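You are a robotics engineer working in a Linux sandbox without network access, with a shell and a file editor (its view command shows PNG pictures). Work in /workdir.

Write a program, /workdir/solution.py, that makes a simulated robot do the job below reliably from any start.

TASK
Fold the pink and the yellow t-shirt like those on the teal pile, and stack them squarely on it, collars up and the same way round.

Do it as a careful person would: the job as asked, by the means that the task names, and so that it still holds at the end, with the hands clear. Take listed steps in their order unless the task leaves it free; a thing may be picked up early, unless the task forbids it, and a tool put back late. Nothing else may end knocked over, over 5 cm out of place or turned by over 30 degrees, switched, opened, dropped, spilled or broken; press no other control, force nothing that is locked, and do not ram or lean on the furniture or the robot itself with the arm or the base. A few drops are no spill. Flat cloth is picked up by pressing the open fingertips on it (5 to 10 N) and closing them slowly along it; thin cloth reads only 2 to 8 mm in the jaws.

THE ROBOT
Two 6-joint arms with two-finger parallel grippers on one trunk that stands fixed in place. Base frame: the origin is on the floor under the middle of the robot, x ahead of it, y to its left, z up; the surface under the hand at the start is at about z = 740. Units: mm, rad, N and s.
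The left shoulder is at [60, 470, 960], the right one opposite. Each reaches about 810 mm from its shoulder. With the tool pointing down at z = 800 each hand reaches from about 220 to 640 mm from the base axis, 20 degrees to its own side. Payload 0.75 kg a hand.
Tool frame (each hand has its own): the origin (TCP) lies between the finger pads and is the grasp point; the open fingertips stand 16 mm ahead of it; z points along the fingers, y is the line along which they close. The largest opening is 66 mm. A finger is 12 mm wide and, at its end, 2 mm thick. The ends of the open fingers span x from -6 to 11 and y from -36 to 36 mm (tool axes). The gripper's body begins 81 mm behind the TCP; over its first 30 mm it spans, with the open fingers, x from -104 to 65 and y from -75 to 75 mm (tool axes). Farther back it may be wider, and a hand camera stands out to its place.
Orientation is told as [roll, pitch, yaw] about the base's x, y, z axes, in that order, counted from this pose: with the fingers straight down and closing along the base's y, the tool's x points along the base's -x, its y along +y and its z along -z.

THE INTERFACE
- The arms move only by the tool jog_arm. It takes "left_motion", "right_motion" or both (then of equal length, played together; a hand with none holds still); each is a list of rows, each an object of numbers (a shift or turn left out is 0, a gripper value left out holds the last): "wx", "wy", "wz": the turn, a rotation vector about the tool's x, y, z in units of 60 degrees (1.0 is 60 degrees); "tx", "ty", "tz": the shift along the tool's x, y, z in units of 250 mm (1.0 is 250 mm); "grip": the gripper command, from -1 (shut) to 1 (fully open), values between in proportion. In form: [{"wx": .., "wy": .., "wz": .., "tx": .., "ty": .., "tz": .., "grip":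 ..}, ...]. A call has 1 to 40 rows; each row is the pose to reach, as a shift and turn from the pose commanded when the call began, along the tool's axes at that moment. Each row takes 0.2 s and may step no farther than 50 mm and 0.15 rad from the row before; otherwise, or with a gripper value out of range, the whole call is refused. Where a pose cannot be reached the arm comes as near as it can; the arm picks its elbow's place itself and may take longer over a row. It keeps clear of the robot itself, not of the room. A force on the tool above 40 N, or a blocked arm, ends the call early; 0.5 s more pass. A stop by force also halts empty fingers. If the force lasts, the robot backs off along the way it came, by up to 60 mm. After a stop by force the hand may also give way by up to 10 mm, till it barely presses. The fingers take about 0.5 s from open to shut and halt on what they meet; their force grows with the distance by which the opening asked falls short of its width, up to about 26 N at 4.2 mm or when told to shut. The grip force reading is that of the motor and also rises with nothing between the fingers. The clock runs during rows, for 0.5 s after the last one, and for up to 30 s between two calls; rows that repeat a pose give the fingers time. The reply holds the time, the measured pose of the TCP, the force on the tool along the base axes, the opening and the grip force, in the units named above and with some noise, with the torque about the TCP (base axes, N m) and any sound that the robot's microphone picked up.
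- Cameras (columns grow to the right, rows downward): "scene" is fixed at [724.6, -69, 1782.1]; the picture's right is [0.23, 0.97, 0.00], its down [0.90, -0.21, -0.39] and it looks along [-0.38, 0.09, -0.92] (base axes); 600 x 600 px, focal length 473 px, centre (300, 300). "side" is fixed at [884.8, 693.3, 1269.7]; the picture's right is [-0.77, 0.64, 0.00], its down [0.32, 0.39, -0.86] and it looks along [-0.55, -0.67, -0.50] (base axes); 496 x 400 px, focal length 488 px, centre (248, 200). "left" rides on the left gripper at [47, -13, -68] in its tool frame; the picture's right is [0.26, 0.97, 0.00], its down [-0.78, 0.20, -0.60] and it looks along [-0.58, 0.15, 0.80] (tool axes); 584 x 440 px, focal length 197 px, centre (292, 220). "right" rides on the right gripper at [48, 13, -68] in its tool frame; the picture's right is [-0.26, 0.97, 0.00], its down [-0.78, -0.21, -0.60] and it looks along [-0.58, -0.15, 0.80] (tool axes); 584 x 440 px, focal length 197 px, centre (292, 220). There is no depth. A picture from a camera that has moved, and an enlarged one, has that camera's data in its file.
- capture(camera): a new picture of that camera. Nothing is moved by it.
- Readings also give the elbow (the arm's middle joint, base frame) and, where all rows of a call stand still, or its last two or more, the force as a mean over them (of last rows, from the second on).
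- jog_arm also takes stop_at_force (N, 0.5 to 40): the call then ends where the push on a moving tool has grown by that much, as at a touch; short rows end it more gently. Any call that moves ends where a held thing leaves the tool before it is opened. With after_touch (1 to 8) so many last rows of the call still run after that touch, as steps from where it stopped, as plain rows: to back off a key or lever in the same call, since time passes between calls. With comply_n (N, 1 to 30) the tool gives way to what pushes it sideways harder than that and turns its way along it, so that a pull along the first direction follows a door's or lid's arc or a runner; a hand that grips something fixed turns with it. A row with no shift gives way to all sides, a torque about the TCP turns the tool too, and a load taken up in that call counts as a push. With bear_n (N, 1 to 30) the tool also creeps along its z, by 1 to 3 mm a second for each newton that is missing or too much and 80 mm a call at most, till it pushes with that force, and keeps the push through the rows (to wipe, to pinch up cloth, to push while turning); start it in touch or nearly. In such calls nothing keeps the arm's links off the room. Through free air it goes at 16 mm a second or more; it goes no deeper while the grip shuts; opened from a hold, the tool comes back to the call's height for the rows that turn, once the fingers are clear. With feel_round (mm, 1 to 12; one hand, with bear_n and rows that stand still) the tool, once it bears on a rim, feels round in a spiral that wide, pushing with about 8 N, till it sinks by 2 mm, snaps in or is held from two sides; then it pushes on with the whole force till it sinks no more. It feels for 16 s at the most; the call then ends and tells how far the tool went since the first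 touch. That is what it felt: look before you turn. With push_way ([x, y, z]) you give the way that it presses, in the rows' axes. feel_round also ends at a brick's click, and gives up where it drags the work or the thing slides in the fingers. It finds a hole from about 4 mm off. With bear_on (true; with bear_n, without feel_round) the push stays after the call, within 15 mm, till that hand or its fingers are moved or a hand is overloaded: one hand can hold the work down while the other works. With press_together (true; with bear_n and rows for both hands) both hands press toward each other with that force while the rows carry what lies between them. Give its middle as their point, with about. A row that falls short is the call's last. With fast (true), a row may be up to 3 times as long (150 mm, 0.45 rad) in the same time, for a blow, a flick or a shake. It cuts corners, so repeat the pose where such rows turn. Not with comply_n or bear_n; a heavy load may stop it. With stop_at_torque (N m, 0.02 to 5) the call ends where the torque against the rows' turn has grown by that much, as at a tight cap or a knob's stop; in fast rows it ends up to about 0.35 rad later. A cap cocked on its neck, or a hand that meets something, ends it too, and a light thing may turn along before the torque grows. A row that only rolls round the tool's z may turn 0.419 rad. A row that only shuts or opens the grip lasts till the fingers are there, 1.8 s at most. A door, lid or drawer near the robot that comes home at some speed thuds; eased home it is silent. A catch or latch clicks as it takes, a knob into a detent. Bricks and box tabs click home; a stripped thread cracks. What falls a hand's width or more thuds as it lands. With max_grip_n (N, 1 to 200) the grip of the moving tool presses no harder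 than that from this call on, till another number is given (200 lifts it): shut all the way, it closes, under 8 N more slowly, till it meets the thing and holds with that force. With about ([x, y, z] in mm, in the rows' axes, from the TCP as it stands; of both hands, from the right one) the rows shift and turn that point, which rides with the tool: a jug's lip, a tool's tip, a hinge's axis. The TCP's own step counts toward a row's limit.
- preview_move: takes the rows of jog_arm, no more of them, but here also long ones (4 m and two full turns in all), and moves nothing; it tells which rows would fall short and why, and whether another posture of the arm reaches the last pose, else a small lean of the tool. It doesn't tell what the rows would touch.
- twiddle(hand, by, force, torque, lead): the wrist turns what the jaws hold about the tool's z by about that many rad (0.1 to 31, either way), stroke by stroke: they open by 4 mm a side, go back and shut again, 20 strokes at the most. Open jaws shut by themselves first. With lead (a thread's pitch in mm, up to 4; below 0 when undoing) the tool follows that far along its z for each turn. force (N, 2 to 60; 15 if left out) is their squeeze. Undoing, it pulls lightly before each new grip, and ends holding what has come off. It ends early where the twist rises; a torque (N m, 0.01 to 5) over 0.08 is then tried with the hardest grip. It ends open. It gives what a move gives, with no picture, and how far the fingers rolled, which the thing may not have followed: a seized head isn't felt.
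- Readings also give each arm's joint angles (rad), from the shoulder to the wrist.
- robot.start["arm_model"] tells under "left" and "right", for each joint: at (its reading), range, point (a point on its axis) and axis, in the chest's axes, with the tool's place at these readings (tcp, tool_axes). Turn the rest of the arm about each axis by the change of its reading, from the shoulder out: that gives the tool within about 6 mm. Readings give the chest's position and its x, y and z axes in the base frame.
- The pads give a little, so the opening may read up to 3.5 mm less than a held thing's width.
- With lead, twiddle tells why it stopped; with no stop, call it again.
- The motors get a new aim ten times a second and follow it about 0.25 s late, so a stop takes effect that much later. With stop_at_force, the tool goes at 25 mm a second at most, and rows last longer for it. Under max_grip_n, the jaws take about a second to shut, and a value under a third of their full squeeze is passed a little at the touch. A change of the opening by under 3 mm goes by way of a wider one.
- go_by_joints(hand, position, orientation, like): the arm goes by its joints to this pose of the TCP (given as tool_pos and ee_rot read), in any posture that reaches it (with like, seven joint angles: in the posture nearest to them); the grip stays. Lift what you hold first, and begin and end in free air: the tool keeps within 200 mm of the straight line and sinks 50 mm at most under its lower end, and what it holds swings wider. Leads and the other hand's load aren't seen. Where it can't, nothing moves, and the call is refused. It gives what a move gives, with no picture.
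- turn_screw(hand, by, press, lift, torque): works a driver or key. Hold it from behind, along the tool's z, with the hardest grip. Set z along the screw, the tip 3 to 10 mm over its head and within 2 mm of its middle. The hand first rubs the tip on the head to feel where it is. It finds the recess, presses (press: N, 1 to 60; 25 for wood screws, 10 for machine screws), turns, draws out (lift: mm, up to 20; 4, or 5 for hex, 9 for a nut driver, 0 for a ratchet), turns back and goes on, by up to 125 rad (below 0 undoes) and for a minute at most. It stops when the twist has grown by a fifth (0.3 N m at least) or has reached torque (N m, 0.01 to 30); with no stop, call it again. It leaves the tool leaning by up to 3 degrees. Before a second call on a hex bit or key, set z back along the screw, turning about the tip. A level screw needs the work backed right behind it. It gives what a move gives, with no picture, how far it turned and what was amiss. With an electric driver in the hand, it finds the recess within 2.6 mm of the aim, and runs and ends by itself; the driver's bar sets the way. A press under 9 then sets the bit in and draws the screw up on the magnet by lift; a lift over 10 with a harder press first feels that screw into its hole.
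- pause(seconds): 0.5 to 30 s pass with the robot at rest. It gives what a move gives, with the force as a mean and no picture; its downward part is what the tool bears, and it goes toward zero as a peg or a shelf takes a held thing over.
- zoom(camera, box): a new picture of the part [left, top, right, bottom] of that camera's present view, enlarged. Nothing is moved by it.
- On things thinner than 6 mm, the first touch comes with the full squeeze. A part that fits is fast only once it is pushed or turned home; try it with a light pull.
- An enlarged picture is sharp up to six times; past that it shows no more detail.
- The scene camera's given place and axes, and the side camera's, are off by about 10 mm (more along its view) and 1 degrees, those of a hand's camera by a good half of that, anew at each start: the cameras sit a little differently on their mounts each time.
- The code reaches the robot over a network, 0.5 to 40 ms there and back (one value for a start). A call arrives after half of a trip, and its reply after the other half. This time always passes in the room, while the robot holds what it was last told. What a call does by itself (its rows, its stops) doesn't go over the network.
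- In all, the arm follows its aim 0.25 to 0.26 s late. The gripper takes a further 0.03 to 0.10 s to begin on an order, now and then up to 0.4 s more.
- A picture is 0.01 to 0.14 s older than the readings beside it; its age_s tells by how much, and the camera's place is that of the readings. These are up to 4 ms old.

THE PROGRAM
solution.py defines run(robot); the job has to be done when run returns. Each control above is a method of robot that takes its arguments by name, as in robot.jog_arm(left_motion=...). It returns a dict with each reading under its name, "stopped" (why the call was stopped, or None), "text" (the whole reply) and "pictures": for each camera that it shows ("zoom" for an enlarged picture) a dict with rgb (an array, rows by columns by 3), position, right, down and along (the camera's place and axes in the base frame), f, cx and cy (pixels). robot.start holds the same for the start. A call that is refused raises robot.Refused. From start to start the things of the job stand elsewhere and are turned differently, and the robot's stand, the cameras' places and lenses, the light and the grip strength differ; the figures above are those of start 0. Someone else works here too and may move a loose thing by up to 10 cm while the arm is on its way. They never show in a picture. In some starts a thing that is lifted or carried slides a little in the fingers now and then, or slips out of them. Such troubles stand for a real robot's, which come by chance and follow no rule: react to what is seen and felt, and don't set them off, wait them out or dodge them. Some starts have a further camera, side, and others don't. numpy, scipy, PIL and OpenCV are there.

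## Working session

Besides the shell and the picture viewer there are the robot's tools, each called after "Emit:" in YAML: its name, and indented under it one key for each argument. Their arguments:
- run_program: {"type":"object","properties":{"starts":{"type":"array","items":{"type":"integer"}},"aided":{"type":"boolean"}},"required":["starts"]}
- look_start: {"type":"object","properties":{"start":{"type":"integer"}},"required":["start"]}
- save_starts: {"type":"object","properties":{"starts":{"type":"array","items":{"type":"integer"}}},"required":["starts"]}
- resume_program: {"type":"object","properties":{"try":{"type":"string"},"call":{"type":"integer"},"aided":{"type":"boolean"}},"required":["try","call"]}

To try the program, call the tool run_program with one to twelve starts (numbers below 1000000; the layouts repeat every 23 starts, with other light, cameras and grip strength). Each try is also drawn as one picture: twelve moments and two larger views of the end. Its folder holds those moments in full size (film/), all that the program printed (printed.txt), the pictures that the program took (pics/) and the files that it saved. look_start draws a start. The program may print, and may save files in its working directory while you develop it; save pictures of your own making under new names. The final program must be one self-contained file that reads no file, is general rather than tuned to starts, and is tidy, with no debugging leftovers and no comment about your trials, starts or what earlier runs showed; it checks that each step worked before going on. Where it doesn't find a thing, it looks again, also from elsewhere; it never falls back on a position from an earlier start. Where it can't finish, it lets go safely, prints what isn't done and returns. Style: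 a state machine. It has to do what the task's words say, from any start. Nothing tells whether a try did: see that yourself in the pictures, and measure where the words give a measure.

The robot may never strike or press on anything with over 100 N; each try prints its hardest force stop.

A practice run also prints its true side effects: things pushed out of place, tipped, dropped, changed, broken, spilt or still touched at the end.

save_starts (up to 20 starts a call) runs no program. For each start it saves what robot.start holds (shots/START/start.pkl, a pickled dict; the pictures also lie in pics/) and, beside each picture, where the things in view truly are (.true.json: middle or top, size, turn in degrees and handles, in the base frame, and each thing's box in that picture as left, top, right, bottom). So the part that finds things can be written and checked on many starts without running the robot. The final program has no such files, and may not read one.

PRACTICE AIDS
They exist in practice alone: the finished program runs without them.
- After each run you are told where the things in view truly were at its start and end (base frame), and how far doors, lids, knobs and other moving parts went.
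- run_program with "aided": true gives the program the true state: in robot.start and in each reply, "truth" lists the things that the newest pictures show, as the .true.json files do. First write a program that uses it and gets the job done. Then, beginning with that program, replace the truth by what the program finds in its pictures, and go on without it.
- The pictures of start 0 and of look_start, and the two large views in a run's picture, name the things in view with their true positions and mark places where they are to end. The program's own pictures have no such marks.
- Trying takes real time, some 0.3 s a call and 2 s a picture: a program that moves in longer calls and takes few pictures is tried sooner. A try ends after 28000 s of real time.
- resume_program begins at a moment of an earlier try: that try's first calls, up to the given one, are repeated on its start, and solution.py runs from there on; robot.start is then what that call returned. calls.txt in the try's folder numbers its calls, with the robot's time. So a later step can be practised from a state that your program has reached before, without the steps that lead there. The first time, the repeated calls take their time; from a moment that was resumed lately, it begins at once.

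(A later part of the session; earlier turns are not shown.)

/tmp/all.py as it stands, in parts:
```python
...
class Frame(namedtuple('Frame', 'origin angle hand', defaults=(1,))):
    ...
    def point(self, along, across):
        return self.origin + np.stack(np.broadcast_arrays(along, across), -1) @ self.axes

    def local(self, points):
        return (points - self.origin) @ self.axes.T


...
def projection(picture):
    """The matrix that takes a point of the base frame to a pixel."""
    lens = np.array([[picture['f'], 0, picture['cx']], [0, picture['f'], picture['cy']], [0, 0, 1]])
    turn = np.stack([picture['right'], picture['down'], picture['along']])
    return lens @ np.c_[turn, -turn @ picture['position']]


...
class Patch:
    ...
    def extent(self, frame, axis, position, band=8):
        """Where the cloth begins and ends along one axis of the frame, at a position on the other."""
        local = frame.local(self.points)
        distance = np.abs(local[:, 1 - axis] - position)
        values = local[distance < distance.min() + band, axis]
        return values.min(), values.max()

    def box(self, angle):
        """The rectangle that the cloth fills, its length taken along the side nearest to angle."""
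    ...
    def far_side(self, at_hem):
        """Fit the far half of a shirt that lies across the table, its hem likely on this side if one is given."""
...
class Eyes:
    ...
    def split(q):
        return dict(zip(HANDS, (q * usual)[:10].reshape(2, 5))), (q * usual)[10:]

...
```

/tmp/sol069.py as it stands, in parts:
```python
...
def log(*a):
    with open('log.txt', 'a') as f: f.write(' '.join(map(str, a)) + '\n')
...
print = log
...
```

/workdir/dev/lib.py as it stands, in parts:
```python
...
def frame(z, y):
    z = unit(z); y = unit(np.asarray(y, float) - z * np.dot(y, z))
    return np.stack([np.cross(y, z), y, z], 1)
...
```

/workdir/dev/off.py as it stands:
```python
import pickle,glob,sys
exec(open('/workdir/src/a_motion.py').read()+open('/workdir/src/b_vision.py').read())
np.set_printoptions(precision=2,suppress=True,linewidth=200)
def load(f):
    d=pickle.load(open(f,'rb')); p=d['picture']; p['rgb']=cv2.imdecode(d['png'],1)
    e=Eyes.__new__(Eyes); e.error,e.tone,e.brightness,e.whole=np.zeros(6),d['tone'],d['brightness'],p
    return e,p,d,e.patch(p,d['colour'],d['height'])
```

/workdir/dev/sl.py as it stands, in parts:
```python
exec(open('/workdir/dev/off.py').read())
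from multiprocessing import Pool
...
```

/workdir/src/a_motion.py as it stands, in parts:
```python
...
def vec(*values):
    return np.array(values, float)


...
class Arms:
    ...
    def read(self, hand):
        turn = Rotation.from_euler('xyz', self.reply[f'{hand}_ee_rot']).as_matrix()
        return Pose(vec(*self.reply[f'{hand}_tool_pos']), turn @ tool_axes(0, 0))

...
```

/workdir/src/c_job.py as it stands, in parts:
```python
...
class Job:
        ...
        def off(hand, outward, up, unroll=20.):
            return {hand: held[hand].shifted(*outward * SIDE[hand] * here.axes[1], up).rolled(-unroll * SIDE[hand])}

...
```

Emit:
run_program:
  starts: [230,231,232,212,214,216,219,221,222,224,226,250]

```text
start 230: the program ran to its end; ended at 459 s after 379 calls; force stops 0; side effects: none; picture: runs/078_start230/film.png
truly, at the start (base frame, mm): pink t-shirt middle [499.0, 438.0, 766.0], its own corners (two of the hem, then the upper outer ends) [[518.0, 437.0, 741.0], [469.0, 482.0, 741.0], [438.0, 510.0, 745.0], [584.0, 386.0, 741.0]], the middle of its top edge [466.0, 548.0, 741.0], 24% lying open; yellow t-shirt middle [464.0, -340.0, 766.0], its own corners (two of the hem, then the upper outer ends) [[451.0, -327.0, 741.0], [456.0, -393.0, 741.0], [460.0, -435.0, 745.0], [437.0, -245.0, 741.0]], the middle of its top edge [413.0, -444.0, 741.0], 24% lying open
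truly, at the end (base frame, mm): pink t-shirt middle [722.0, -411.0, 814.0], its own corners (two of the hem, then the upper outer ends) [[837.0, -341.0, 805.0], [805.0, -446.0, 807.0], [717.0, -387.0, 817.0], [732.0, -378.0, 805.0]], the middle of its top edge [817.0, -405.0, 804.0], 26% lying open; yellow t-shirt middle [724.0, -411.0, 792.0], its own corners (two of the hem, then the upper outer ends) [[817.0, -373.0, 789.0], [828.0, -475.0, 795.0], [791.0, -423.0, 788.0], [714.0, -448.0, 798.0]], the middle of its top edge [830.0, -393.0, 784.0], 27% lying open

start 231: the program ran to its end; ended at 480 s after 389 calls; force stops 0; side effects: none; picture: runs/078_start231/film.png
truly, at the start (base frame, mm): pink t-shirt middle [484.0, 434.0, 766.0], its own corners (two of the hem, then the upper outer ends) [[498.0, 422.0, 741.0], [487.0, 488.0, 741.0], [480.0, 529.0, 745.0], [519.0, 342.0, 741.0]], the middle of its top edge [525.0, 542.0, 741.0], 24% lying open; yellow t-shirt middle [427.0, -356.0, 766.0], its own corners (two of the hem, then the upper outer ends) [[413.0, -344.0, 741.0], [424.0, -410.0, 741.0], [431.0, -451.0, 745.0], [392.0, -264.0, 741.0]], the middle of its top edge [386.0, -464.0, 741.0], 24% lying open
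truly, at the end (base frame, mm): pink t-shirt middle [673.0, -358.0, 811.0], its own corners (two of the hem, then the upper outer ends) [[783.0, -323.0, 798.0], [759.0, -421.0, 801.0], [664.0, -325.0, 817.0], [706.0, -380.0, 806.0]], the middle of its top edge [771.0, -376.0, 806.0], 26% lying open; yellow t-shirt middle [679.0, -346.0, 790.0], its own corners (two of the hem, then the upper outer ends) [[779.0, -320.0, 783.0], [763.0, -448.0, 776.0], [717.0, -366.0, 788.0], [667.0, -381.0, 796.0]], the middle of its top edge [793.0, -330.0, 783.0], 32% lying open

start 232: the program ran to its end; ended at 426 s after 345 calls; force stops 0; side effects: none; picture: runs/078_start232/film.png
truly, at the start (base frame, mm): pink t-shirt middle [501.0, 382.0, 766.0], its own corners (two of the hem, then the upper outer ends) [[519.0, 378.0, 741.0], [479.0, 431.0, 741.0], [453.0, 464.0, 745.0], [575.0, 317.0, 741.0]], the middle of its top edge [487.0, 496.0, 741.0], 24% lying open; yellow t-shirt middle [427.0, -300.0, 766.0], its own corners (two of the hem, then the upper outer ends) [[416.0, -285.0, 741.0], [412.0, -352.0, 741.0], [410.0, -394.0, 745.0], [414.0, -202.0, 741.0]], the middle of its top edge [363.0, -395.0, 741.0], 24% lying open
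truly, at the end (base frame, mm): pink t-shirt middle [678.0, -333.0, 813.0], its own corners (two of the hem, then the upper outer ends) [[789.0, -282.0, 814.0], [778.0, -346.0, 799.0], [653.0, -301.0, 815.0], [707.0, -331.0, 805.0]], the middle of its top edge [774.0, -344.0, 822.0], 26% lying open; yellow t-shirt middle [685.0, -329.0, 791.0], its own corners (two of the hem, then the upper outer ends) [[790.0, -307.0, 788.0], [785.0, -416.0, 782.0], [703.0, -307.0, 786.0], [684.0, -360.0, 791.0]], the middle of its top edge [794.0, -303.0, 798.0], 31% lying open

start 212: the program ran to its end; ended at 454 s after 370 calls; force stops 0; side effects: none; picture: runs/078_start212/film.png
truly, at the start (base frame, mm): pink t-shirt middle [487.0, 393.0, 766.0], its own corners (two of the hem, then the upper outer ends) [[503.0, 382.0, 741.0], [484.0, 446.0, 741.0], [471.0, 487.0, 745.0], [533.0, 305.0, 741.0]], the middle of its top edge [515.0, 504.0, 741.0], 24% lying open; yellow t-shirt middle [421.0, -310.0, 766.0], its own corners (two of the hem, then the upper outer ends) [[406.0, -299.0, 741.0], [421.0, -364.0, 741.0], [431.0, -405.0, 745.0], [381.0, -220.0, 741.0]], the middle of its top edge [387.0, -420.0, 741.0], 24% lying open
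truly, at the end (base frame, mm): pink t-shirt middle [680.0, -326.0, 814.0], its own corners (two of the hem, then the upper outer ends) [[778.0, -260.0, 802.0], [771.0, -416.0, 800.0], [694.0, -348.0, 811.0], [666.0, -367.0, 820.0]], the middle of its top edge [788.0, -313.0, 800.0], 29% lying open; yellow t-shirt middle [677.0, -333.0, 792.0], its own corners (two of the hem, then the upper outer ends) [[781.0, -315.0, 783.0], [772.0, -397.0, 784.0], [718.0, -351.0, 787.0], [675.0, -360.0, 794.0]], the middle of its top edge [791.0, -325.0, 783.0], 27% lying open
spread: a move ended early: stopped in row 3 (left hand): the held thing left the tool; the commanded pose is now the measured one

start 214: the program ran to its end; ended at 485 s after 386 calls; force stops 0; side effects: none; picture: runs/078_start214/film.png
truly, at the start (base frame, mm): pink t-shirt middle [518.0, 436.0, 766.0], its own corners (two of the hem, then the upper outer ends) [[535.0, 427.0, 741.0], [511.0, 489.0, 741.0], [496.0, 529.0, 745.0], [570.0, 352.0, 741.0]], the middle of its top edge [538.0, 549.0, 741.0], 24% lying open; yellow t-shirt middle [496.0, -322.0, 766.0], its own corners (two of the hem, then the upper outer ends) [[481.0, -310.0, 741.0], [494.0, -376.0, 741.0], [502.0, -417.0, 745.0], [459.0, -230.0, 741.0]], the middle of its top edge [457.0, -430.0, 741.0], 24% lying open
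truly, at the end (base frame, mm): pink t-shirt middle [724.0, -402.0, 814.0], its own corners (two of the hem, then the upper outer ends) [[795.0, -327.0, 809.0], [809.0, -431.0, 803.0], [724.0, -365.0, 814.0], [775.0, -405.0, 817.0]], the middle of its top edge [827.0, -414.0, 801.0], 27% lying open; yellow t-shirt middle [723.0, -398.0, 792.0], its own corners (two of the hem, then the upper outer ends) [[825.0, -388.0, 794.0], [826.0, -441.0, 787.0], [739.0, -421.0, 789.0], [728.0, -428.0, 802.0]], the middle of its top edge [832.0, -394.0, 791.0], 26% lying open

start 216: the program ran to its end; ended at 473 s after 385 calls; force stops 1, the hardest at 40 N; side effects: none; picture: runs/078_start216/film.png
truly, at the start (base frame, mm): pink t-shirt middle [537.0, 344.0, 766.0], its own corners (two of the hem, then the upper outer ends) [[552.0, 333.0, 741.0], [534.0, 397.0, 741.0], [522.0, 438.0, 745.0], [582.0, 255.0, 741.0]], the middle of its top edge [566.0, 455.0, 741.0], 24% lying open; yellow t-shirt middle [470.0, -344.0, 766.0], its own corners (two of the hem, then the upper outer ends) [[459.0, -328.0, 741.0], [453.0, -394.0, 741.0], [449.0, -436.0, 745.0], [461.0, -245.0, 741.0]], the middle of its top edge [402.0, -436.0, 741.0], 24% lying open
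truly, at the end (base frame, mm): pink t-shirt middle [733.0, -381.0, 811.0], its own corners (two of the hem, then the upper outer ends) [[831.0, -320.0, 800.0], [832.0, -405.0, 811.0], [721.0, -355.0, 809.0], [748.0, -375.0, 806.0]], the middle of its top edge [826.0, -395.0, 821.0], 27% lying open; yellow t-shirt middle [724.0, -371.0, 790.0], its own corners (two of the hem, then the upper outer ends) [[806.0, -325.0, 783.0], [787.0, -448.0, 790.0], [795.0, -388.0, 794.0], [759.0, -396.0, 795.0]], the middle of its top edge [842.0, -363.0, 783.0], 31% lying open
scoop: the fingers did not get under the shirt

start 219: the program ran to its end; ended at 542 s after 441 calls; force stops 7, the hardest at 40 N; side effects: none; picture: runs/078_start219/film.png
truly, at the start (base frame, mm): pink t-shirt middle [511.0, 434.0, 766.0], its own corners (two of the hem, then the upper outer ends) [[525.0, 421.0, 741.0], [514.0, 487.0, 741.0], [507.0, 529.0, 745.0], [545.0, 340.0, 741.0]], the middle of its top edge [553.0, 541.0, 741.0], 24% lying open; yellow t-shirt middle [431.0, -416.0, 766.0], its own corners (two of the hem, then the upper outer ends) [[416.0, -405.0, 741.0], [431.0, -470.0, 741.0], [440.0, -511.0, 745.0], [392.0, -325.0, 741.0]], the middle of its top edge [396.0, -526.0, 741.0], 25% lying open
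truly, at the end (base frame, mm): pink t-shirt middle [734.0, -409.0, 816.0], its own corners (two of the hem, then the upper outer ends) [[809.0, -340.0, 810.0], [824.0, -410.0, 799.0], [733.0, -380.0, 811.0], [772.0, -393.0, 817.0]], the middle of its top edge [829.0, -389.0, 790.0], 24% lying open; yellow t-shirt middle [728.0, -413.0, 791.0], its own corners (two of the hem, then the upper outer ends) [[826.0, -352.0, 786.0], [835.0, -482.0, 789.0], [758.0, -418.0, 788.0], [722.0, -452.0, 794.0]], the middle of its top edge [835.0, -390.0, 783.0], 28% lying open
scoop: the fingers did not get under the shirt
return_pile: a move ended early: stopped in row 2 (right hand): the force on the tool passed its limit at 40 N (the readings are from after the stop); the commanded pose is now the measured one

start 221: the program ran to its end; ended at 467 s after 390 calls; force stops 0; side effects: none; picture: runs/078_start221/film.png
truly, at the start (base frame, mm): pink t-shirt middle [437.0, 349.0, 766.0], its own corners (two of the hem, then the upper outer ends) [[455.0, 347.0, 741.0], [406.0, 393.0, 741.0], [375.0, 421.0, 745.0], [521.0, 296.0, 741.0]], the middle of its top edge [404.0, 459.0, 741.0], 24% lying open; yellow t-shirt middle [357.0, -346.0, 766.0], its own corners (two of the hem, then the upper outer ends) [[339.0, -338.0, 741.0], [370.0, -397.0, 741.0], [390.0, -435.0, 745.0], [294.0, -268.0, 741.0]], the middle of its top edge [351.0, -460.0, 741.0], 24% lying open
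truly, at the end (base frame, mm): pink t-shirt middle [628.0, -399.0, 812.0], its own corners (two of the hem, then the upper outer ends) [[723.0, -371.0, 801.0], [704.0, -473.0, 802.0], [621.0, -366.0, 810.0], [663.0, -386.0, 804.0]], the middle of its top edge [729.0, -422.0, 792.0], 27% lying open; yellow t-shirt middle [627.0, -391.0, 791.0], its own corners (two of the hem, then the upper outer ends) [[734.0, -344.0, 789.0], [711.0, -480.0, 783.0], [674.0, -416.0, 788.0], [604.0, -420.0, 796.0]], the middle of its top edge [735.0, -399.0, 783.0], 31% lying open

start 222: the program ran to its end; ended at 500 s after 398 calls; force stops 0; side effects: none; picture: runs/078_start222/film.png
truly, at the start (base frame, mm): pink t-shirt middle [441.0, 371.0, 766.0], its own corners (two of the hem, then the upper outer ends) [[460.0, 367.0, 741.0], [418.0, 420.0, 741.0], [392.0, 452.0, 745.0], [516.0, 307.0, 741.0]], the middle of its top edge [426.0, 485.0, 741.0], 24% lying open; yellow t-shirt middle [434.0, -359.0, 766.0], its own corners (two of the hem, then the upper outer ends) [[421.0, -346.0, 741.0], [427.0, -412.0, 741.0], [432.0, -454.0, 745.0], [406.0, -264.0, 741.0]], the middle of its top edge [386.0, -463.0, 741.0], 24% lying open
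truly, at the end (base frame, mm): pink t-shirt middle [685.0, -425.0, 814.0], its own corners (two of the hem, then the upper outer ends) [[767.0, -347.0, 801.0], [771.0, -497.0, 802.0], [677.0, -377.0, 816.0], [640.0, -360.0, 809.0]], the middle of its top edge [783.0, -448.0, 807.0], 27% lying open; yellow t-shirt middle [684.0, -424.0, 792.0], its own corners (two of the hem, then the upper outer ends) [[783.0, -402.0, 791.0], [789.0, -468.0, 786.0], [719.0, -431.0, 788.0], [676.0, -454.0, 792.0]], the middle of its top edge [791.0, -414.0, 791.0], 26% lying open

start 224: the program ran to its end; ended at 453 s after 369 calls; force stops 0; side effects: none; picture: runs/078_start224/film.png
truly, at the start (base frame, mm): pink t-shirt middle [454.0, 297.0, 766.0], its own corners (two of the hem, then the upper outer ends) [[470.0, 287.0, 741.0], [448.0, 350.0, 741.0], [433.0, 390.0, 745.0], [505.0, 212.0, 741.0]], the middle of its top edge [475.0, 410.0, 741.0], 24% lying open; yellow t-shirt middle [421.0, -415.0, 766.0], its own corners (two of the hem, then the upper outer ends) [[407.0, -403.0, 741.0], [417.0, -469.0, 741.0], [424.0, -510.0, 745.0], [388.0, -322.0, 741.0]], the middle of its top edge [378.0, -522.0, 741.0], 24% lying open
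truly, at the end (base frame, mm): pink t-shirt middle [668.0, -443.0, 812.0], its own corners (two of the hem, then the upper outer ends) [[772.0, -405.0, 806.0], [779.0, -489.0, 801.0], [653.0, -400.0, 807.0], [706.0, -437.0, 804.0]], the middle of its top edge [770.0, -438.0, 806.0], 26% lying open; yellow t-shirt middle [661.0, -452.0, 791.0], its own corners (two of the hem, then the upper outer ends) [[775.0, -379.0, 792.0], [768.0, -481.0, 783.0], [699.0, -479.0, 793.0], [636.0, -505.0, 799.0]], the middle of its top edge [756.0, -437.0, 792.0], 29% lying open

start 226: the program ran to its end; ended at 479 s after 390 calls; force stops 0; side effects: none; picture: runs/078_start226/film.png
truly, at the start (base frame, mm): pink t-shirt middle [570.0, 234.0, 766.0], its own corners (two of the hem, then the upper outer ends) [[589.0, 232.0, 741.0], [544.0, 280.0, 741.0], [514.0, 311.0, 745.0], [651.0, 176.0, 741.0]], the middle of its top edge [545.0, 346.0, 741.0], 24% lying open; yellow t-shirt middle [468.0, -435.0, 766.0], its own corners (two of the hem, then the upper outer ends) [[456.0, -421.0, 741.0], [454.0, -487.0, 741.0], [454.0, -529.0, 745.0], [451.0, -338.0, 741.0]], the middle of its top edge [407.0, -533.0, 741.0], 24% lying open
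truly, at the end (base frame, mm): pink t-shirt middle [734.0, -507.0, 815.0], its own corners (two of the hem, then the upper outer ends) [[807.0, -465.0, 809.0], [816.0, -551.0, 811.0], [728.0, -487.0, 818.0], [786.0, -503.0, 815.0]], the middle of its top edge [841.0, -493.0, 788.0], 26% lying open; yellow t-shirt middle [735.0, -503.0, 792.0], its own corners (two of the hem, then the upper outer ends) [[821.0, -471.0, 783.0], [832.0, -523.0, 787.0], [769.0, -531.0, 796.0], [732.0, -527.0, 800.0]], the middle of its top edge [840.0, -506.0, 783.0], 25% lying open

start 250: the program ran to its end; ended at 511 s after 409 calls; force stops 0; side effects: none; picture: runs/078_start250/film.png
truly, at the start (base frame, mm): pink t-shirt middle [625.0, 449.0, 766.0], its own corners (two of the hem, then the upper outer ends) [[644.0, 444.0, 741.0], [605.0, 498.0, 741.0], [581.0, 533.0, 745.0], [697.0, 380.0, 741.0]], the middle of its top edge [616.0, 563.0, 741.0], 24% lying open; yellow t-shirt middle [601.0, -428.0, 766.0], its own corners (two of the hem, then the upper outer ends) [[586.0, -416.0, 741.0], [599.0, -482.0, 741.0], [608.0, -523.0, 745.0], [563.0, -337.0, 741.0]], the middle of its top edge [563.0, -537.0, 741.0], 24% lying open
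truly, at the end (base frame, mm): pink t-shirt middle [824.0, -387.0, 814.0], its own corners (two of the hem, then the upper outer ends) [[924.0, -341.0, 796.0], [916.0, -428.0, 806.0], [817.0, -344.0, 819.0], [872.0, -327.0, 812.0]], the middle of its top edge [918.0, -386.0, 803.0], 23% lying open; yellow t-shirt middle [827.0, -395.0, 792.0], its own corners (two of the hem, then the upper outer ends) [[935.0, -352.0, 786.0], [914.0, -464.0, 801.0], [866.0, -453.0, 797.0], [804.0, -421.0, 800.0]], the middle of its top edge [943.0, -385.0, 783.0], 26% lying open
```

```bash
cd /workdir; cp -r src src_078; python3 - <<'EOF'
import cv2
im=cv2.imread('runs/078_start219/film.png'); print(im.shape)
cv2.imwrite('view/t.png',cv2.resize(im,None,fx=.7,fy=.7,interpolation=cv2.INTER_AREA))
EOF
ls runs/078_start219/film; ls runs/078_start219/pics | tail -12 | tr '\n' ' '; tail -32 runs/078_start219/calls.txt | tr '\n' ';' | cut -c1-900
```

```text
(1000, 1280, 3)
00_0s.png
01_95s.png
02_202s.png
03_240s.png
04_322s.png
05_363s.png
06_393s.png
07_428s.png
08_470s.png
09_482s.png
10_517s.png
11_542s.png
442_scene.json 442_scene.png 459_scene.json 459_scene.png 460_zoom.json 460_zoom.png 462_right.json 462_right.png 463_right.json 463_right.png 464_zoom.json 464_zoom.png 410 511.7 s jog_arm;411 515.7 s jog_arm;412 515.7 s capture;413 515.8 s zoom;414 516.6 s jog_arm;415 516.6 s capture;416 516.7 s zoom;417 519.1 s jog_arm;418 519.1 s capture;419 520.1 s jog_arm;420 520.8 s jog_arm;421 521.5 s jog_arm;422 522.3 s jog_arm;423 523.2 s jog_arm;424 523.9 s jog_arm;425 525.3 s jog_arm;426 526.6 s jog_arm;427 527.3 s jog_arm;428 527.9 s jog_arm;429 528.6 s go_by_joints;430 529.8 s jog_arm;431 530.6 s go_by_joints;432 533.1 s jog_arm;433 533.9 s go_by_joints;434 535.2 s jog_arm;435 535.2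 s capture;436 535.3 s zoom;437 538.8 s jog_arm;438 538.8 s capture;439 538.8 s capture;440 538.9 s zoom;441 542.2 s jog_arm;
```

View /workdir/view/t.png

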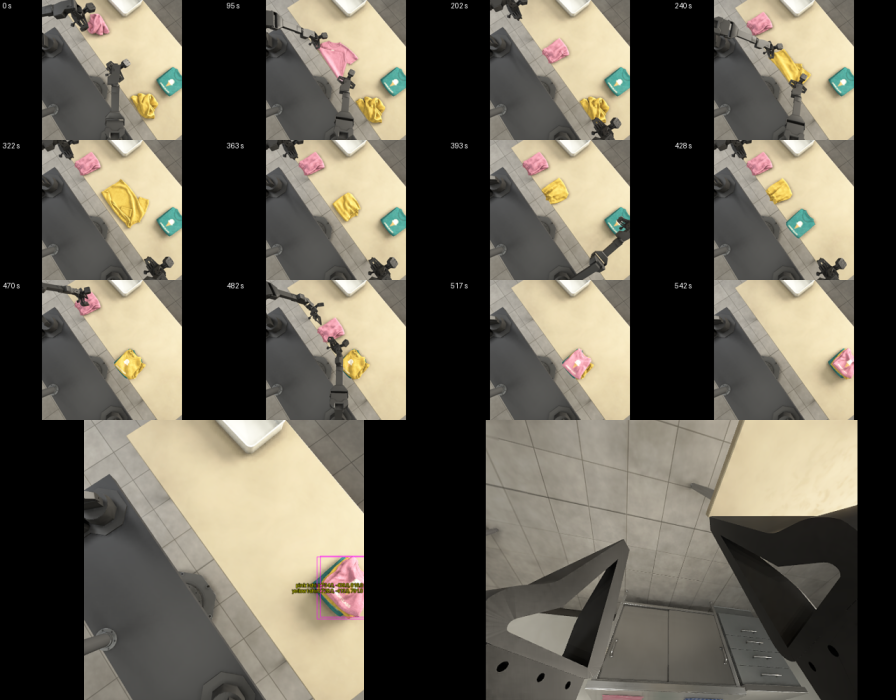

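```bash
cd /workdir && cat runs/078_start219/pics/464_zoom.json | tr -d '\n ' | cut -c1-500; echo; cat > dev/fin.py <<'EOF'
"""fin.py dirs: yellow on pile, pink on pile, last picture (from plain runs' pics)"""
exec(open('/workdir/dev/off.py').read())
import json
ims=[]; W=250
for d in sys.argv[1:]:
    fs=sorted(glob.glob(d+'/pics/*_zoom.png'),key=lambda f:int(f.split('/')[-1].split('_')[0]))[-16:]; info=[]
    for f in fs:
        im=cv2.imread(f); h=cv2.cvtColor(im,cv2.COLOR_BGR2HSV); n=im.shape[0]; c=h[n//2-25:n//2+25,n//2-70:n//2+70]; m=h[n//6:-n//6,n//6:-n//6]
        teal=((m[...,0]>75)&(m[...,0]<100)&(m[...,1]>100)).mean(); pink=((c[...,0]>150)|(c[...,0]<5)).mean()>.3
        info.append((f,teal>.0015,pink))
    y=[f for f,t,p in info if t and not p]; p=[f for f,t,p in info if t and p and (not y or fs.index(f)>fs.index(y[-1]))]
    for f in (y[-1:] or fs[:1])+(p[:1] or fs[:1])+fs[-1:]:
        im=cv2.imread(f); n=im.shape[0]; im=cv2.resize(im[n//8:-n//8,n//8:-n//8],(W,W),interpolation=cv2.INTER_AREA); cv2.putText(im,d.split('start')[-1]+' '+f.split('/')[-1][:3],(2,14),0,.5,(0,0,200),1); ims.append(im)
cols=6; ims+=[ims[0]*0]*(-len(ims)%cols)
cv2.imwrite('/workdir/view/t.png',np.vstack([np.hstack(ims[i:i+cols]) for i in range(0,len(ims),cols)]))
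EOF
python3 dev/fin.py runs/078*
```

```text
{"position":[705.5,-428.0,1114.3],"right":[-0.3962,-0.8381,-0.3749],"down":[-0.9105,0.4113,0.0426],"along":[0.1185,0.3583,-0.9261],"f":409.0,"cx":177.8,"cy":290.6,"age_s":0.034}
```

View /workdir/view/t.png

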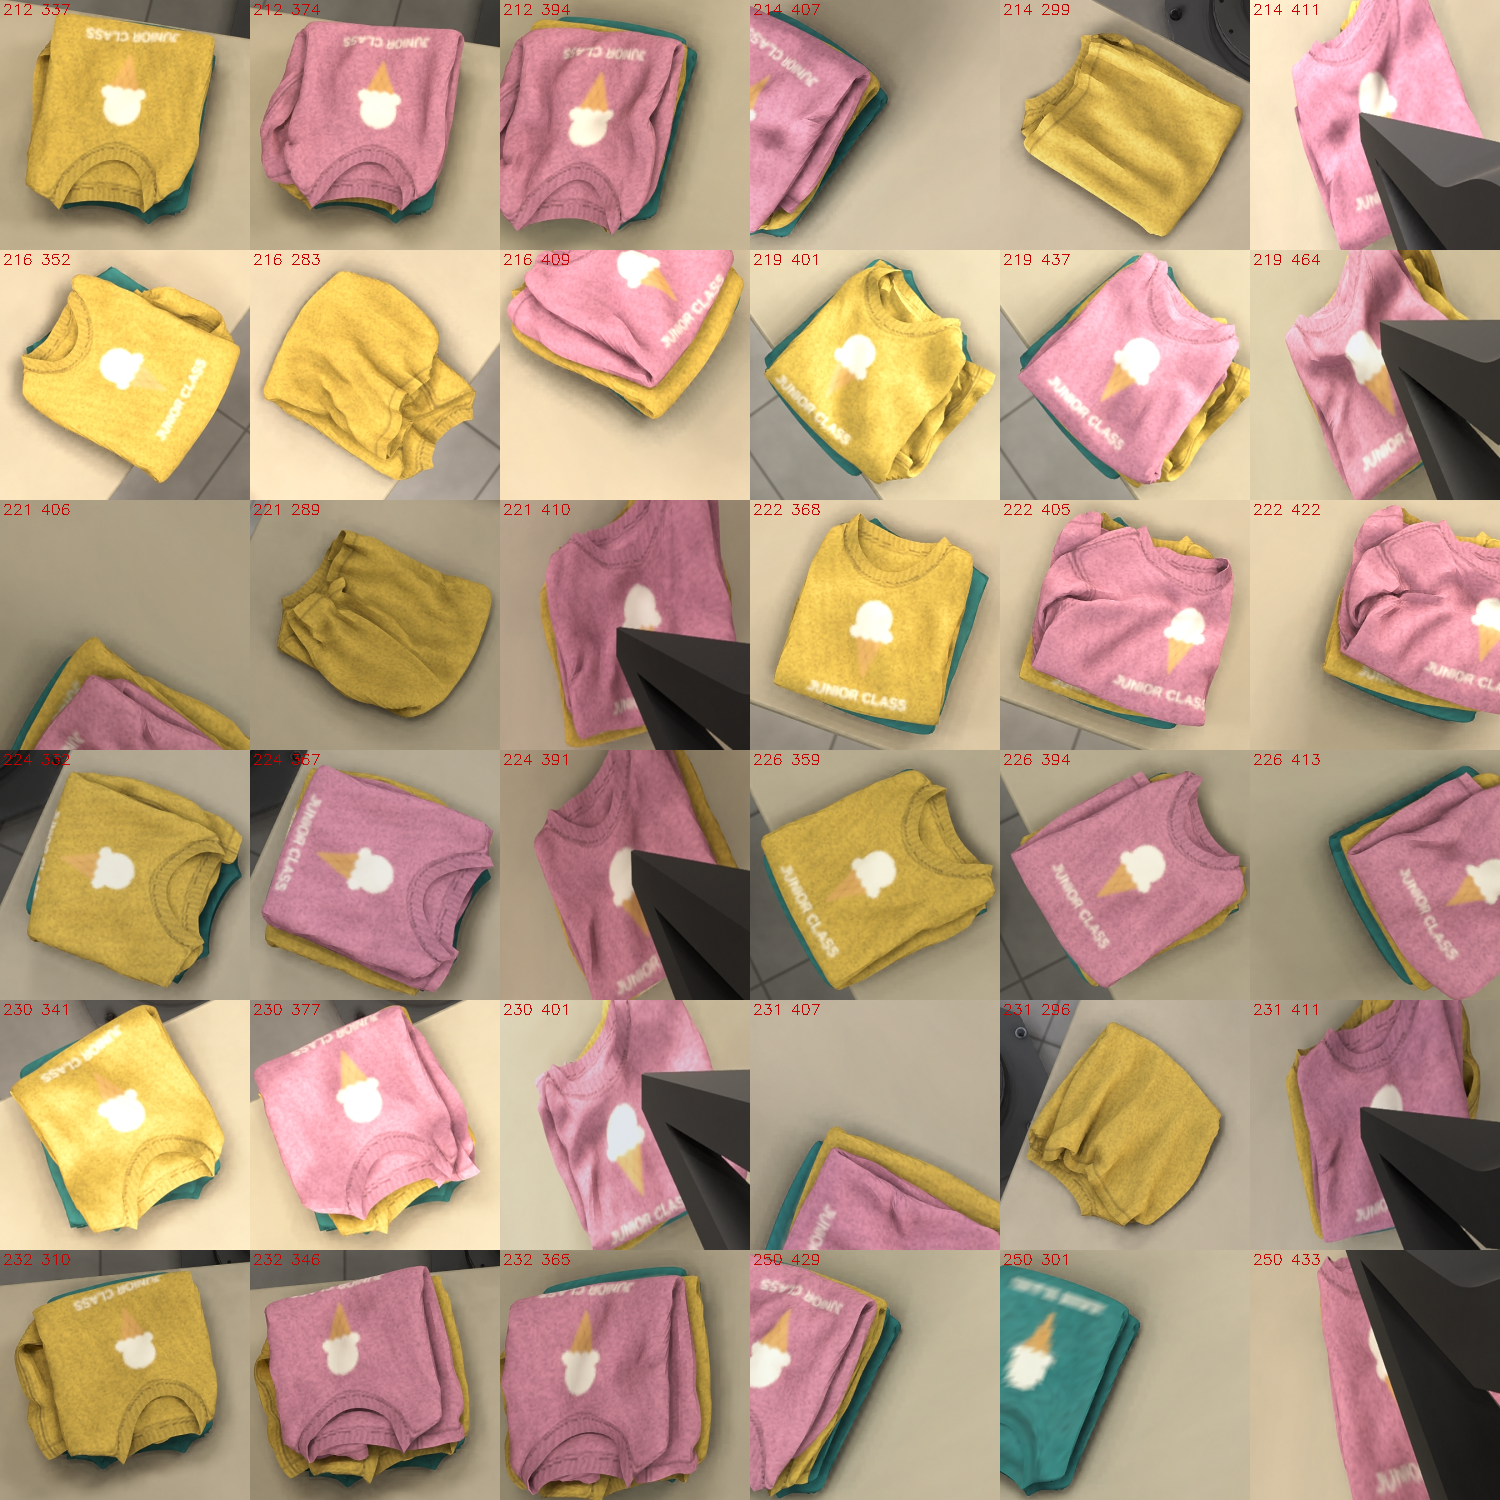

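```bash
cd /workdir && cat > dev/fin.py <<'EOF'
"""fin.py dirs: top views at the stacking place (bare pile, +yellow, +pink) from plain runs' pics; ALL=a:b shows all zooms in that range"""
exec(open('/workdir/dev/off.py').read())
import json,os
def pic(f):
    p={k:(np.array(v) if isinstance(v,list) else v) for k,v in json.load(open(f[:-3]+'json')).items()}; p['rgb']=cv2.imread(f); return p
def centre(p,h):
    H,W=p['rgb'].shape[:2]; r=p['along']+p['right']*(W/2-p['cx'])/p['f']+p['down']*(H/2-p['cy'])/p['f']; return (p['position']+r*(740+h-p['position'][2])/r[2])[:2]
def top(p,c,h,S,W):
    k=S/W; M=np.array([[0,-k,c[0]+S/2],[-k,0,c[1]+S/2],[0,0,740+h],[0,0,1]])
    return cv2.warpPerspective(cv2.GaussianBlur(p['rgb'],(3,3),.8),projection(p)@M,(W,W),flags=cv2.INTER_LINEAR|cv2.WARP_INVERSE_MAP)
ims=[]; W=int(os.environ.get('W',190))
for d in sys.argv[1:]:
    fs=sorted(glob.glob(d+'/pics/*_zoom.png'),key=lambda f:int(f.split('/')[-1].split('_')[0])); tag=d.split('start')[-1]
    if 'ALL' in os.environ:
        a,b=map(int,os.environ['ALL'].split(':'))
        for f in fs[a:b]:
            p=pic(f); im=top(p,centre(p,5),5,560,W); cv2.putText(im,tag+' '+f.split('/')[-1][:3],(2,12),0,.42,(0,0,200),1); ims.append(im)
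        continue
    P=[(f,p) for f in fs[-26:] for p in [pic(f)] if p['position'][2]>1400 and -235<centre(p,50)[1]<-105 and centre(p,50)[0]<540]
    def kind(p):
        n=p['rgb'].shape[0]; b,g,r=np.median(p['rgb'][n//3:-n//3,n//3:-n//3].reshape(-1,3),0); return 0 if g>r else 1 if b<.8*g else 2
    S=[[q for q in P if kind(q[1])==k] for k in range(3)]; c=centre(S[0][-1][1],40) if S[0] else vec(430,-190)
    for k,s in enumerate(S):
        if not s: ims.append(np.zeros((W,W,3),np.uint8)); continue
        im=top(s[-1][1],c,40+20*k,320,W); cv2.putText(im,tag,(2,12),0,.42,(0,0,200),1); ims.append(im)
cols=int(os.environ.get('COLS',9)); ims+=[ims[0]*0]*(-len(ims)%cols)
cv2.imwrite('/workdir/view/t.png',np.vstack([np.hstack(ims[i:i+cols]) for i in range(0,len(ims),cols)]))
EOF
python3 dev/fin.py runs/078*
```

```text
(no output)
```

View /workdir/view/t.png

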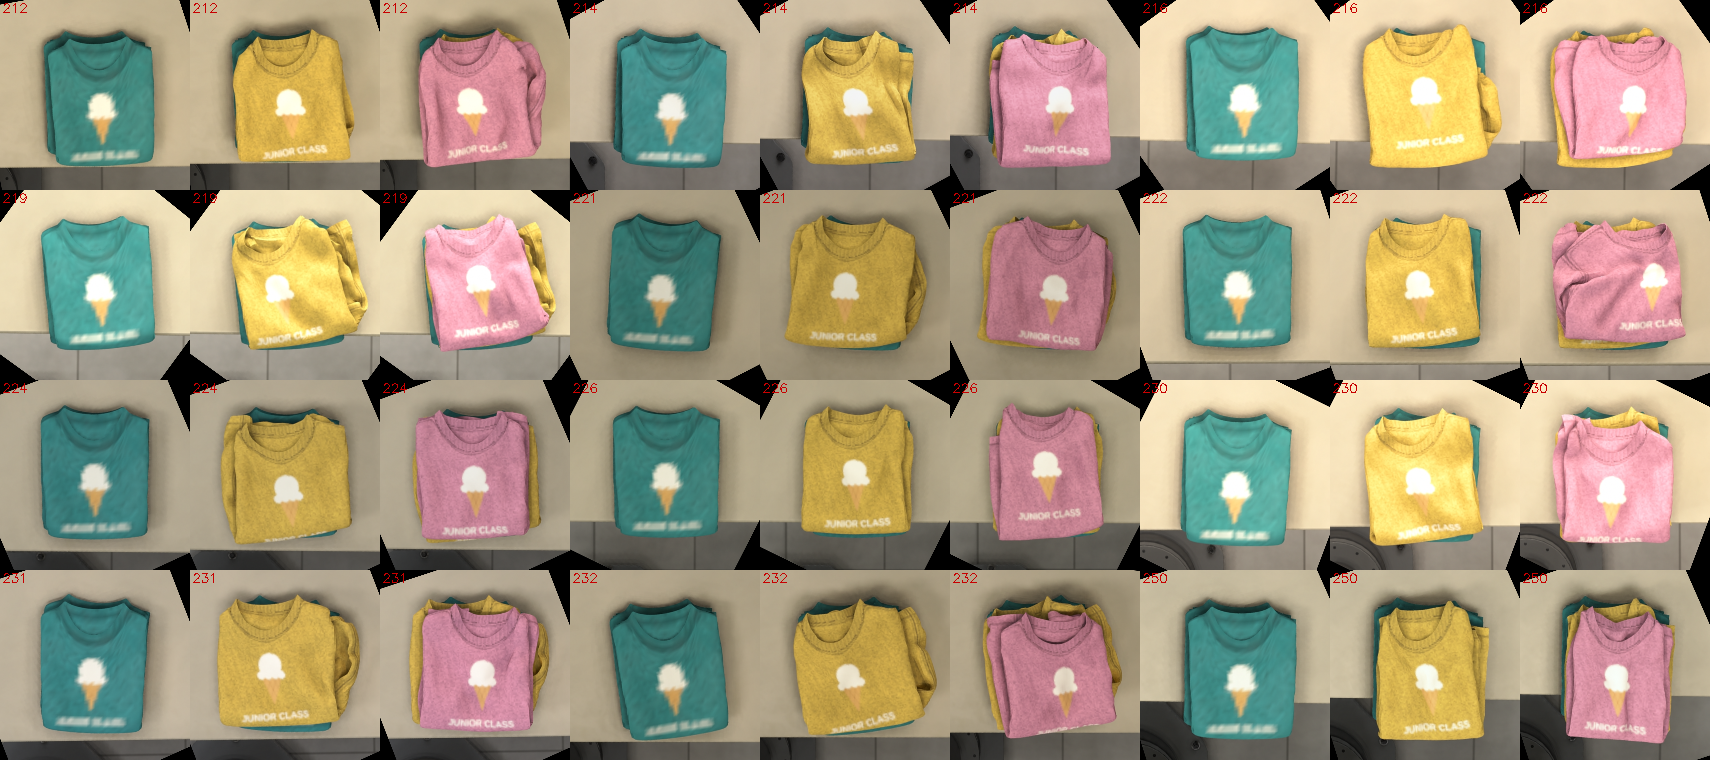

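```bash
cd /workdir && cat > dev/seq.py <<'EOF'
"""seq.py N dirs: the N scene zooms before the first teal zoom"""
src=open('/workdir/dev/fin.py').read(); exec(src[:src.index('ims=[]')])
ims=[]; W=170; N=int(sys.argv[1]); M=int(os.environ.get('M',0))
for d in sys.argv[2:]:
    fs=sorted(glob.glob(d+'/pics/*_zoom.png'),key=lambda f:int(f.split('/')[-1].split('_')[0])); tag=d.split('start')[-1]
    def teal(f):
        im=cv2.imread(f).astype(int); return (im[...,1]>im[...,2]+30).mean()>.08
    i=next(i for i in range(len(fs)-24,len(fs)) if teal(fs[i]))
    for f in fs[i-N:i-M]:
        p=pic(f); im=top(p,centre(p,5),5,500,W); cv2.putText(im,tag+' '+f.split('/')[-1][:3],(2,12),0,.42,(0,0,200),1); ims.append(im)
cols=N-M
cv2.imwrite('/workdir/view/t.png',np.vstack([np.hstack(ims[i:i+cols]) for i in range(0,len(ims),cols)]))
EOF
M=1 python3 dev/seq.py 10 runs/078_start{216,219,221,231,232,214,226}
```

```text
(no output)
```

View /workdir/view/t.png

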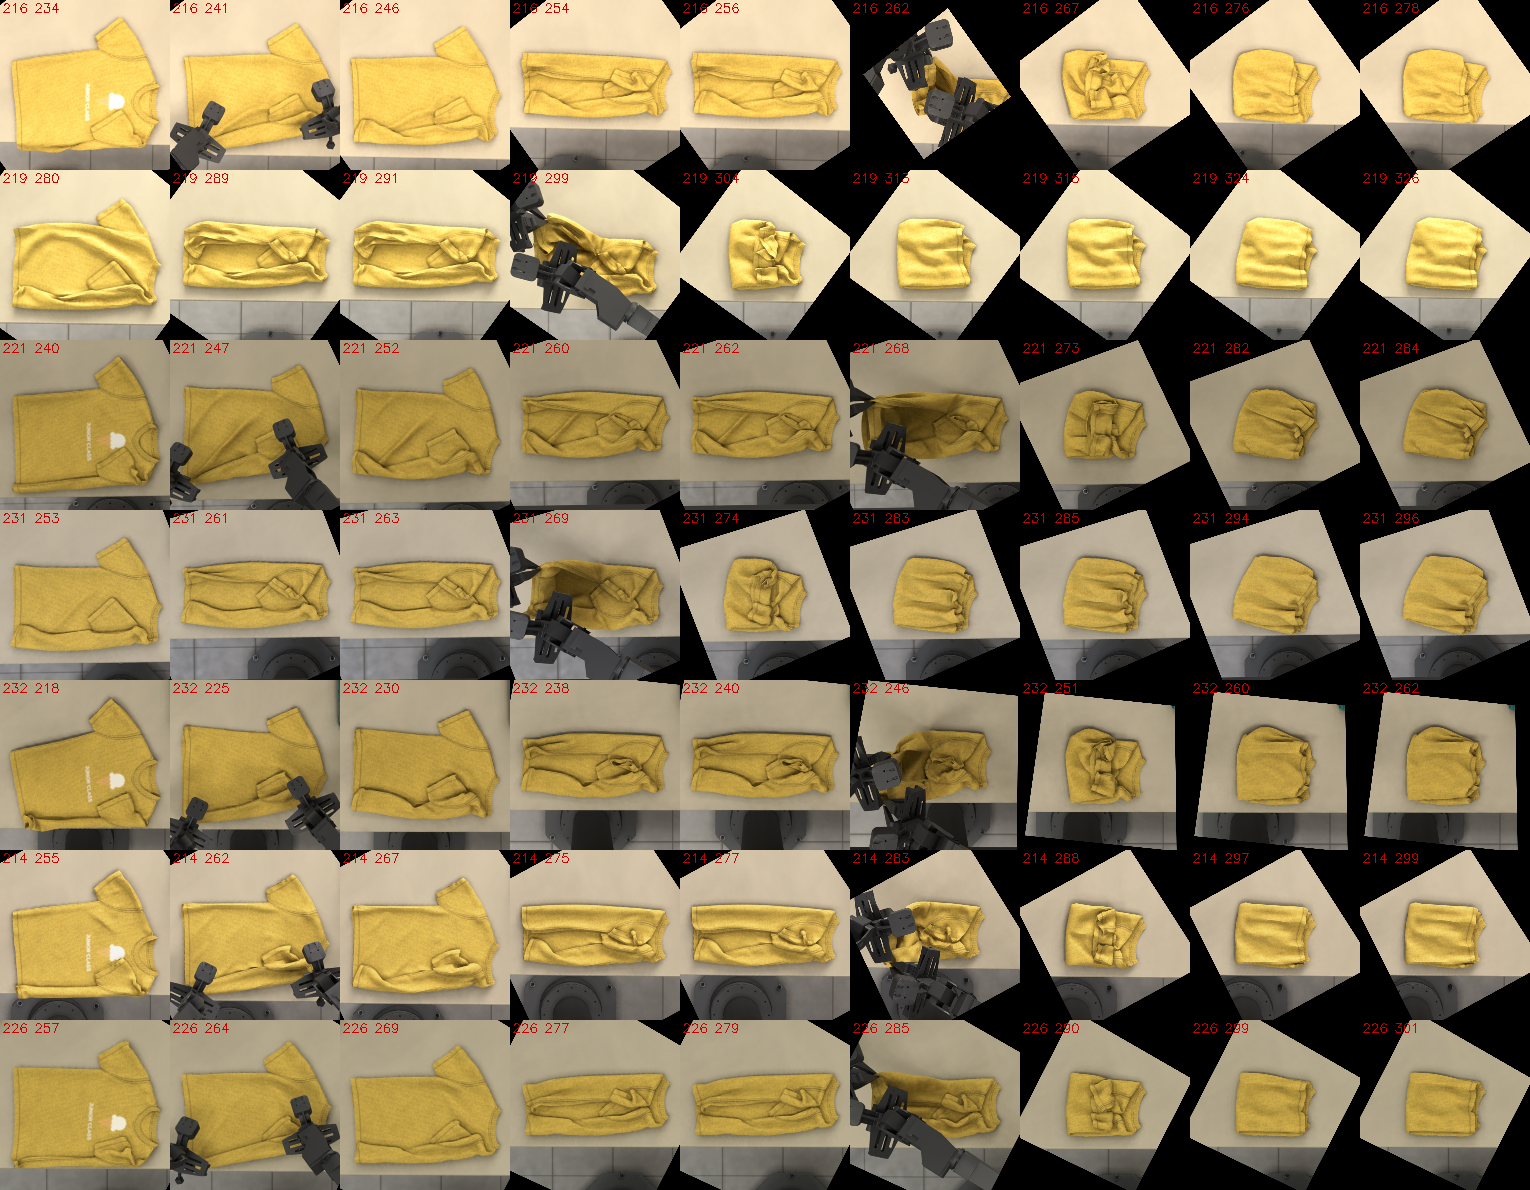

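```bash
cd /workdir && cat > dev/bw.py <<'EOF'
exec(open('/workdir/dev/off.py').read())
from multiprocessing import Pool
def one(d):
    t=open(d+'/log.txt').read(); m=re.search(r'edge (\d+)',t); edge=int(m[1]) if m else 0; fs=sorted(glob.glob(d+'/v*.pkl'),key=lambda f:int(re.search(r'/v(\d+)',f)[1])); R=[]
    hw=[re.findall(r' w(\S+)',b)[-6:-4] for b in t.split('STATE ') if b.startswith('halve')]; k=0
    for i,f in enumerate(fs):
        if 'square_up' in f and 'second' in fs[i-1] and any('swing' in g for g in fs[i:]):
            P=load(fs[i-1])[3]; fr,_=P.far_side(None); S=load(f)[3]
            E=np.array([S.extent(fr,1,dn) for dn in (70,140,210,280,350,405)])
            sm=[g for g in fs[i:] if 'smooth' in g][0]; sw=[g for g in fs[i:] if 'swing' in g][0]
            def ext(g):
                Q=load(g)[3]; b=Q.box(90); return f"{b.width:.0f}/{np.ptp(b.frame.local(Q.outline)[:,1]):.0f}"
            w=hw[k] if k<len(hw) else ['','']; k+=1
            R.append((fr.hand,edge,f"{d[-3:]} e{edge} {'R' if fr.hand==1 else 'L'} x{fr.point(213,0)[0]:.0f} near "+' '.join(f'{-v:3.0f}' for v in E[:,0])+' far '+' '.join(f'{v:3.0f}' for v in E[:,1])+f" wfar {w[fr.hand==1]} wnear {w[fr.hand!=1]} {ext(sm)} {ext(sw)}"))
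    return R
with Pool(4) as pool: print(*[r[2] for r in sorted(sum(pool.map(one,sys.argv[1:]),[]))],sep='\n')
EOF
OMP_NUM_THREADS=1 python3 dev/bw.py runs/071* runs/074*
```

```text
217 e204 L x407 near  81  87  93  94  83  78 far  91  94  94  92  87  81 wfar 3.6 wnear 6.0 186/197 190/196
213 e210 L x421 near  83  93  98 104  96  88 far  79  81  83  83  80  78 wfar 2.9 wnear 3.9 183/193 184/188
215 e218 L x421 near 102 104 108 105  98  88 far  82  84  84  88  87  81 wfar 4.5 wnear 4.0 193/208 195/201
229 e224 L x409 near  70  83  91 100  98  99 far  98  99  97  96  86  73 wfar 5.4 wnear 6.9 191/203 196/202
220 e244 L x416 near  76  87  96  97 102 101 far  95  94  90  86  66  62 wfar 3.3 wnear 6.4 192/208 198/205
196 e332 L x454 near  58  76  92 101 105 102 far  81  81  81  80  74  67 wfar 5.9 wnear 3.5 168/181 176/183
207 e334 L x479 near  89  93  97  93  87  82 far  71  77  81  83  79  76 wfar 4.4 wnear 3.6 178/192 185/190
191 e342 L x469 near  63  86 100 103 104 101 far  82  83  85  84  78  71 wfar 3.1 wnear 3.4 182/200 182/196
205 e342 L x466 near  65  82  92  91  89  83 far  83  84  84  83  77  72 wfar 3.2 wnear 3.2 171/186 183/190
228 e342 L x482 near  86  92  96  97  99 101 far  74  80  84  81  75  63 wfar 4.5 wnear 4.9 180/204 182/198
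203 e350 L x485 near  78  95 109 110 107 103 far  60  66  69  69  64  58 wfar 4.6 wnear 3.7 167/188 175/187
225 e386 L x514 near  75  81  84  84  89  89 far  73  79  80  82  79  75 wfar 4.6 wnear 6.2 163/173 166/171
202 e394 L x544 near  97 105 108 110  97  90 far  57  61  64  64  61  56 wfar 4.7 wnear 3.6 164/176 167/176
234 e438 L x561 near  82  93  99  98  97  93 far  58  61  71  74  72  69 wfar 3.1 wnear 3.6 173/184 174/178
211 e440 L x560 near  78  92 100 103 101  97 far  66  66  68  70  67  65 wfar 3.0 wnear 3.8 161/180 165/175
233 e446 L x565 near  83  89  93  95  97  99 far  69  77  73  71  67  61 wfar 4.2 wnear 3.6 167/179 170/180
204 e448 L x570 near  97 103 109 107  96  94 far  57  67  62  64  64  62 wfar 1.9 wnear 3.4 169/192 178/205
210 e452 L x572 near  87  98 106 106  95  89 far  55  81  63  63  59  53 wfar 2.7 wnear 3.2 169/194 174/203
200 e194 R x419 near  84  91  99 100  94  91 far  78  75  77  80  79  74 wfar 4.1 wnear 3.8 176/192 181/195
223 e196 R x414 near  80  86  88  89  83  79 far  86  84  90  95  93  89 wfar 4.0 wnear 6.4 177/187 177/185
223 e196 R x415 near  89  92  91  89  86  81 far  89  84  91  91  92  89 wfar 4.2 wnear 4.2 180/194 186/196
217 e204 R x420 near  85  92  94  93  92  86 far  80  81  82  81  77  67 wfar 3.9 wnear 3.6 173/190 175/186
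213 e210 R x422 near  77  89  98 100  97  93 far  93  93  90  90  85  81 wfar 3.0 wnear 4.0 182/203 185/197
194 e212 R x401 near  60  74  83  91  90  86 far  92  91  90  92 102 102 wfar 2.7 wnear 3.4 180/193 185/194
194 e212 R x418 near  88  91  91  88  86  84 far  77  77  82  86  90  86 wfar 3.7 wnear 3.1 169/178 178/182
190 e214 R x410 near  83  88  88  83  73  71 far  83  83  84  84  82  80 wfar 3.8 wnear 2.3 174/179 173/179
215 e218 R x421 near  82  95  97  98  92  88 far  86  84  81  86  90  88 wfar 3.7 wnear 6.3 186/207 192/203
229 e224 R x447 near 116 112 110 103  95  88 far  74  74  79  81  77  69 wfar 3.1 wnear 5.3 193/208 195/205
218 e244 R x408 near  85  91  96  98  96  93 far  83  85  87  90  92  89 wfar 3.1 wnear 6.6 190/196 196/201
218 e244 R x413 near  86  94  97  95  92  83 far  74  75  79  81  78  73 wfar 3.9 wnear 3.5 168/187 174/183
220 e244 R x403 near  84  85  87  83  77  75 far  79  84  90  92  88  83 wfar 6.8 wnear 4.3 168/178 169/178
196 e332 R x475 near  71  84  95 100 100  99 far  79  79  76  77  72  65 wfar 4.4 wnear 3.8 169/186 172/183
207 e334 R x475 near  76  88  95 100  99  99 far  78  80  83  86  86  81 wfar 3.4 wnear 6.3 173/188 171/180
191 e342 R x492 near  82  91 100 100 101  95 far  68  69  71  70  63  57 wfar 4.9 wnear 7.1 171/191 170/180
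205 e342 R x457 near  45  72  85  91  94  97 far  79  78  83  86  86  81 wfar 5.3 wnear 6.3 166/185 169/185
228 e342 R x483 near  73  90  97 102 103  97 far  91  86  79  80  73  63 wfar 2.4 wnear 3.9 174/186 174/186
203 e350 R x489 near  87  95 103 105 103  99 far  69  73  77  75  75  71 wfar 3.0 wnear 3.7 170/184 177/185
225 e386 R x518 near  57  65  68  76  79  79 far  88  89  89  92  92  82 wfar 5.2 wnear 3.9 169/182 171/180
202 e394 R x535 near  98 103 109 108 104  98 far  60  65  69  70  68  65 wfar 3.4 wnear 5.5 175/186 175/185
234 e438 R x559 near  71  82  88  89  84  81 far  70  69  73  73  77  91 wfar 4.0 wnear 5.4 172/186 178/187
211 e440 R x552 near  79  90  98  99  99  97 far  59  60  62  61  57  53 wfar 4.7 wnear 5.1 161/171 163/171
233 e446 R x564 near  77  88  94  95  88  84 far  75  76  76  77  74  70 wfar 3.7 wnear 3.4 169/179 168/176
204 e448 R x561 near  68  81  87  89  87  87 far  76  76  76  73  69  63 wfar 4.2 wnear 3.0 166/180 168/176
227 e448 R x551 near  73  86  92  95  94  88 far  60  70  79  87  90  91 wfar 3.9 wnear 3.3 171/183 281/320
210 e452 R x564 near  81  89  92  92  93  89 far  71  69  72  72  67  63 wfar 3.4 wnear 3.6 158/167 160/167
```

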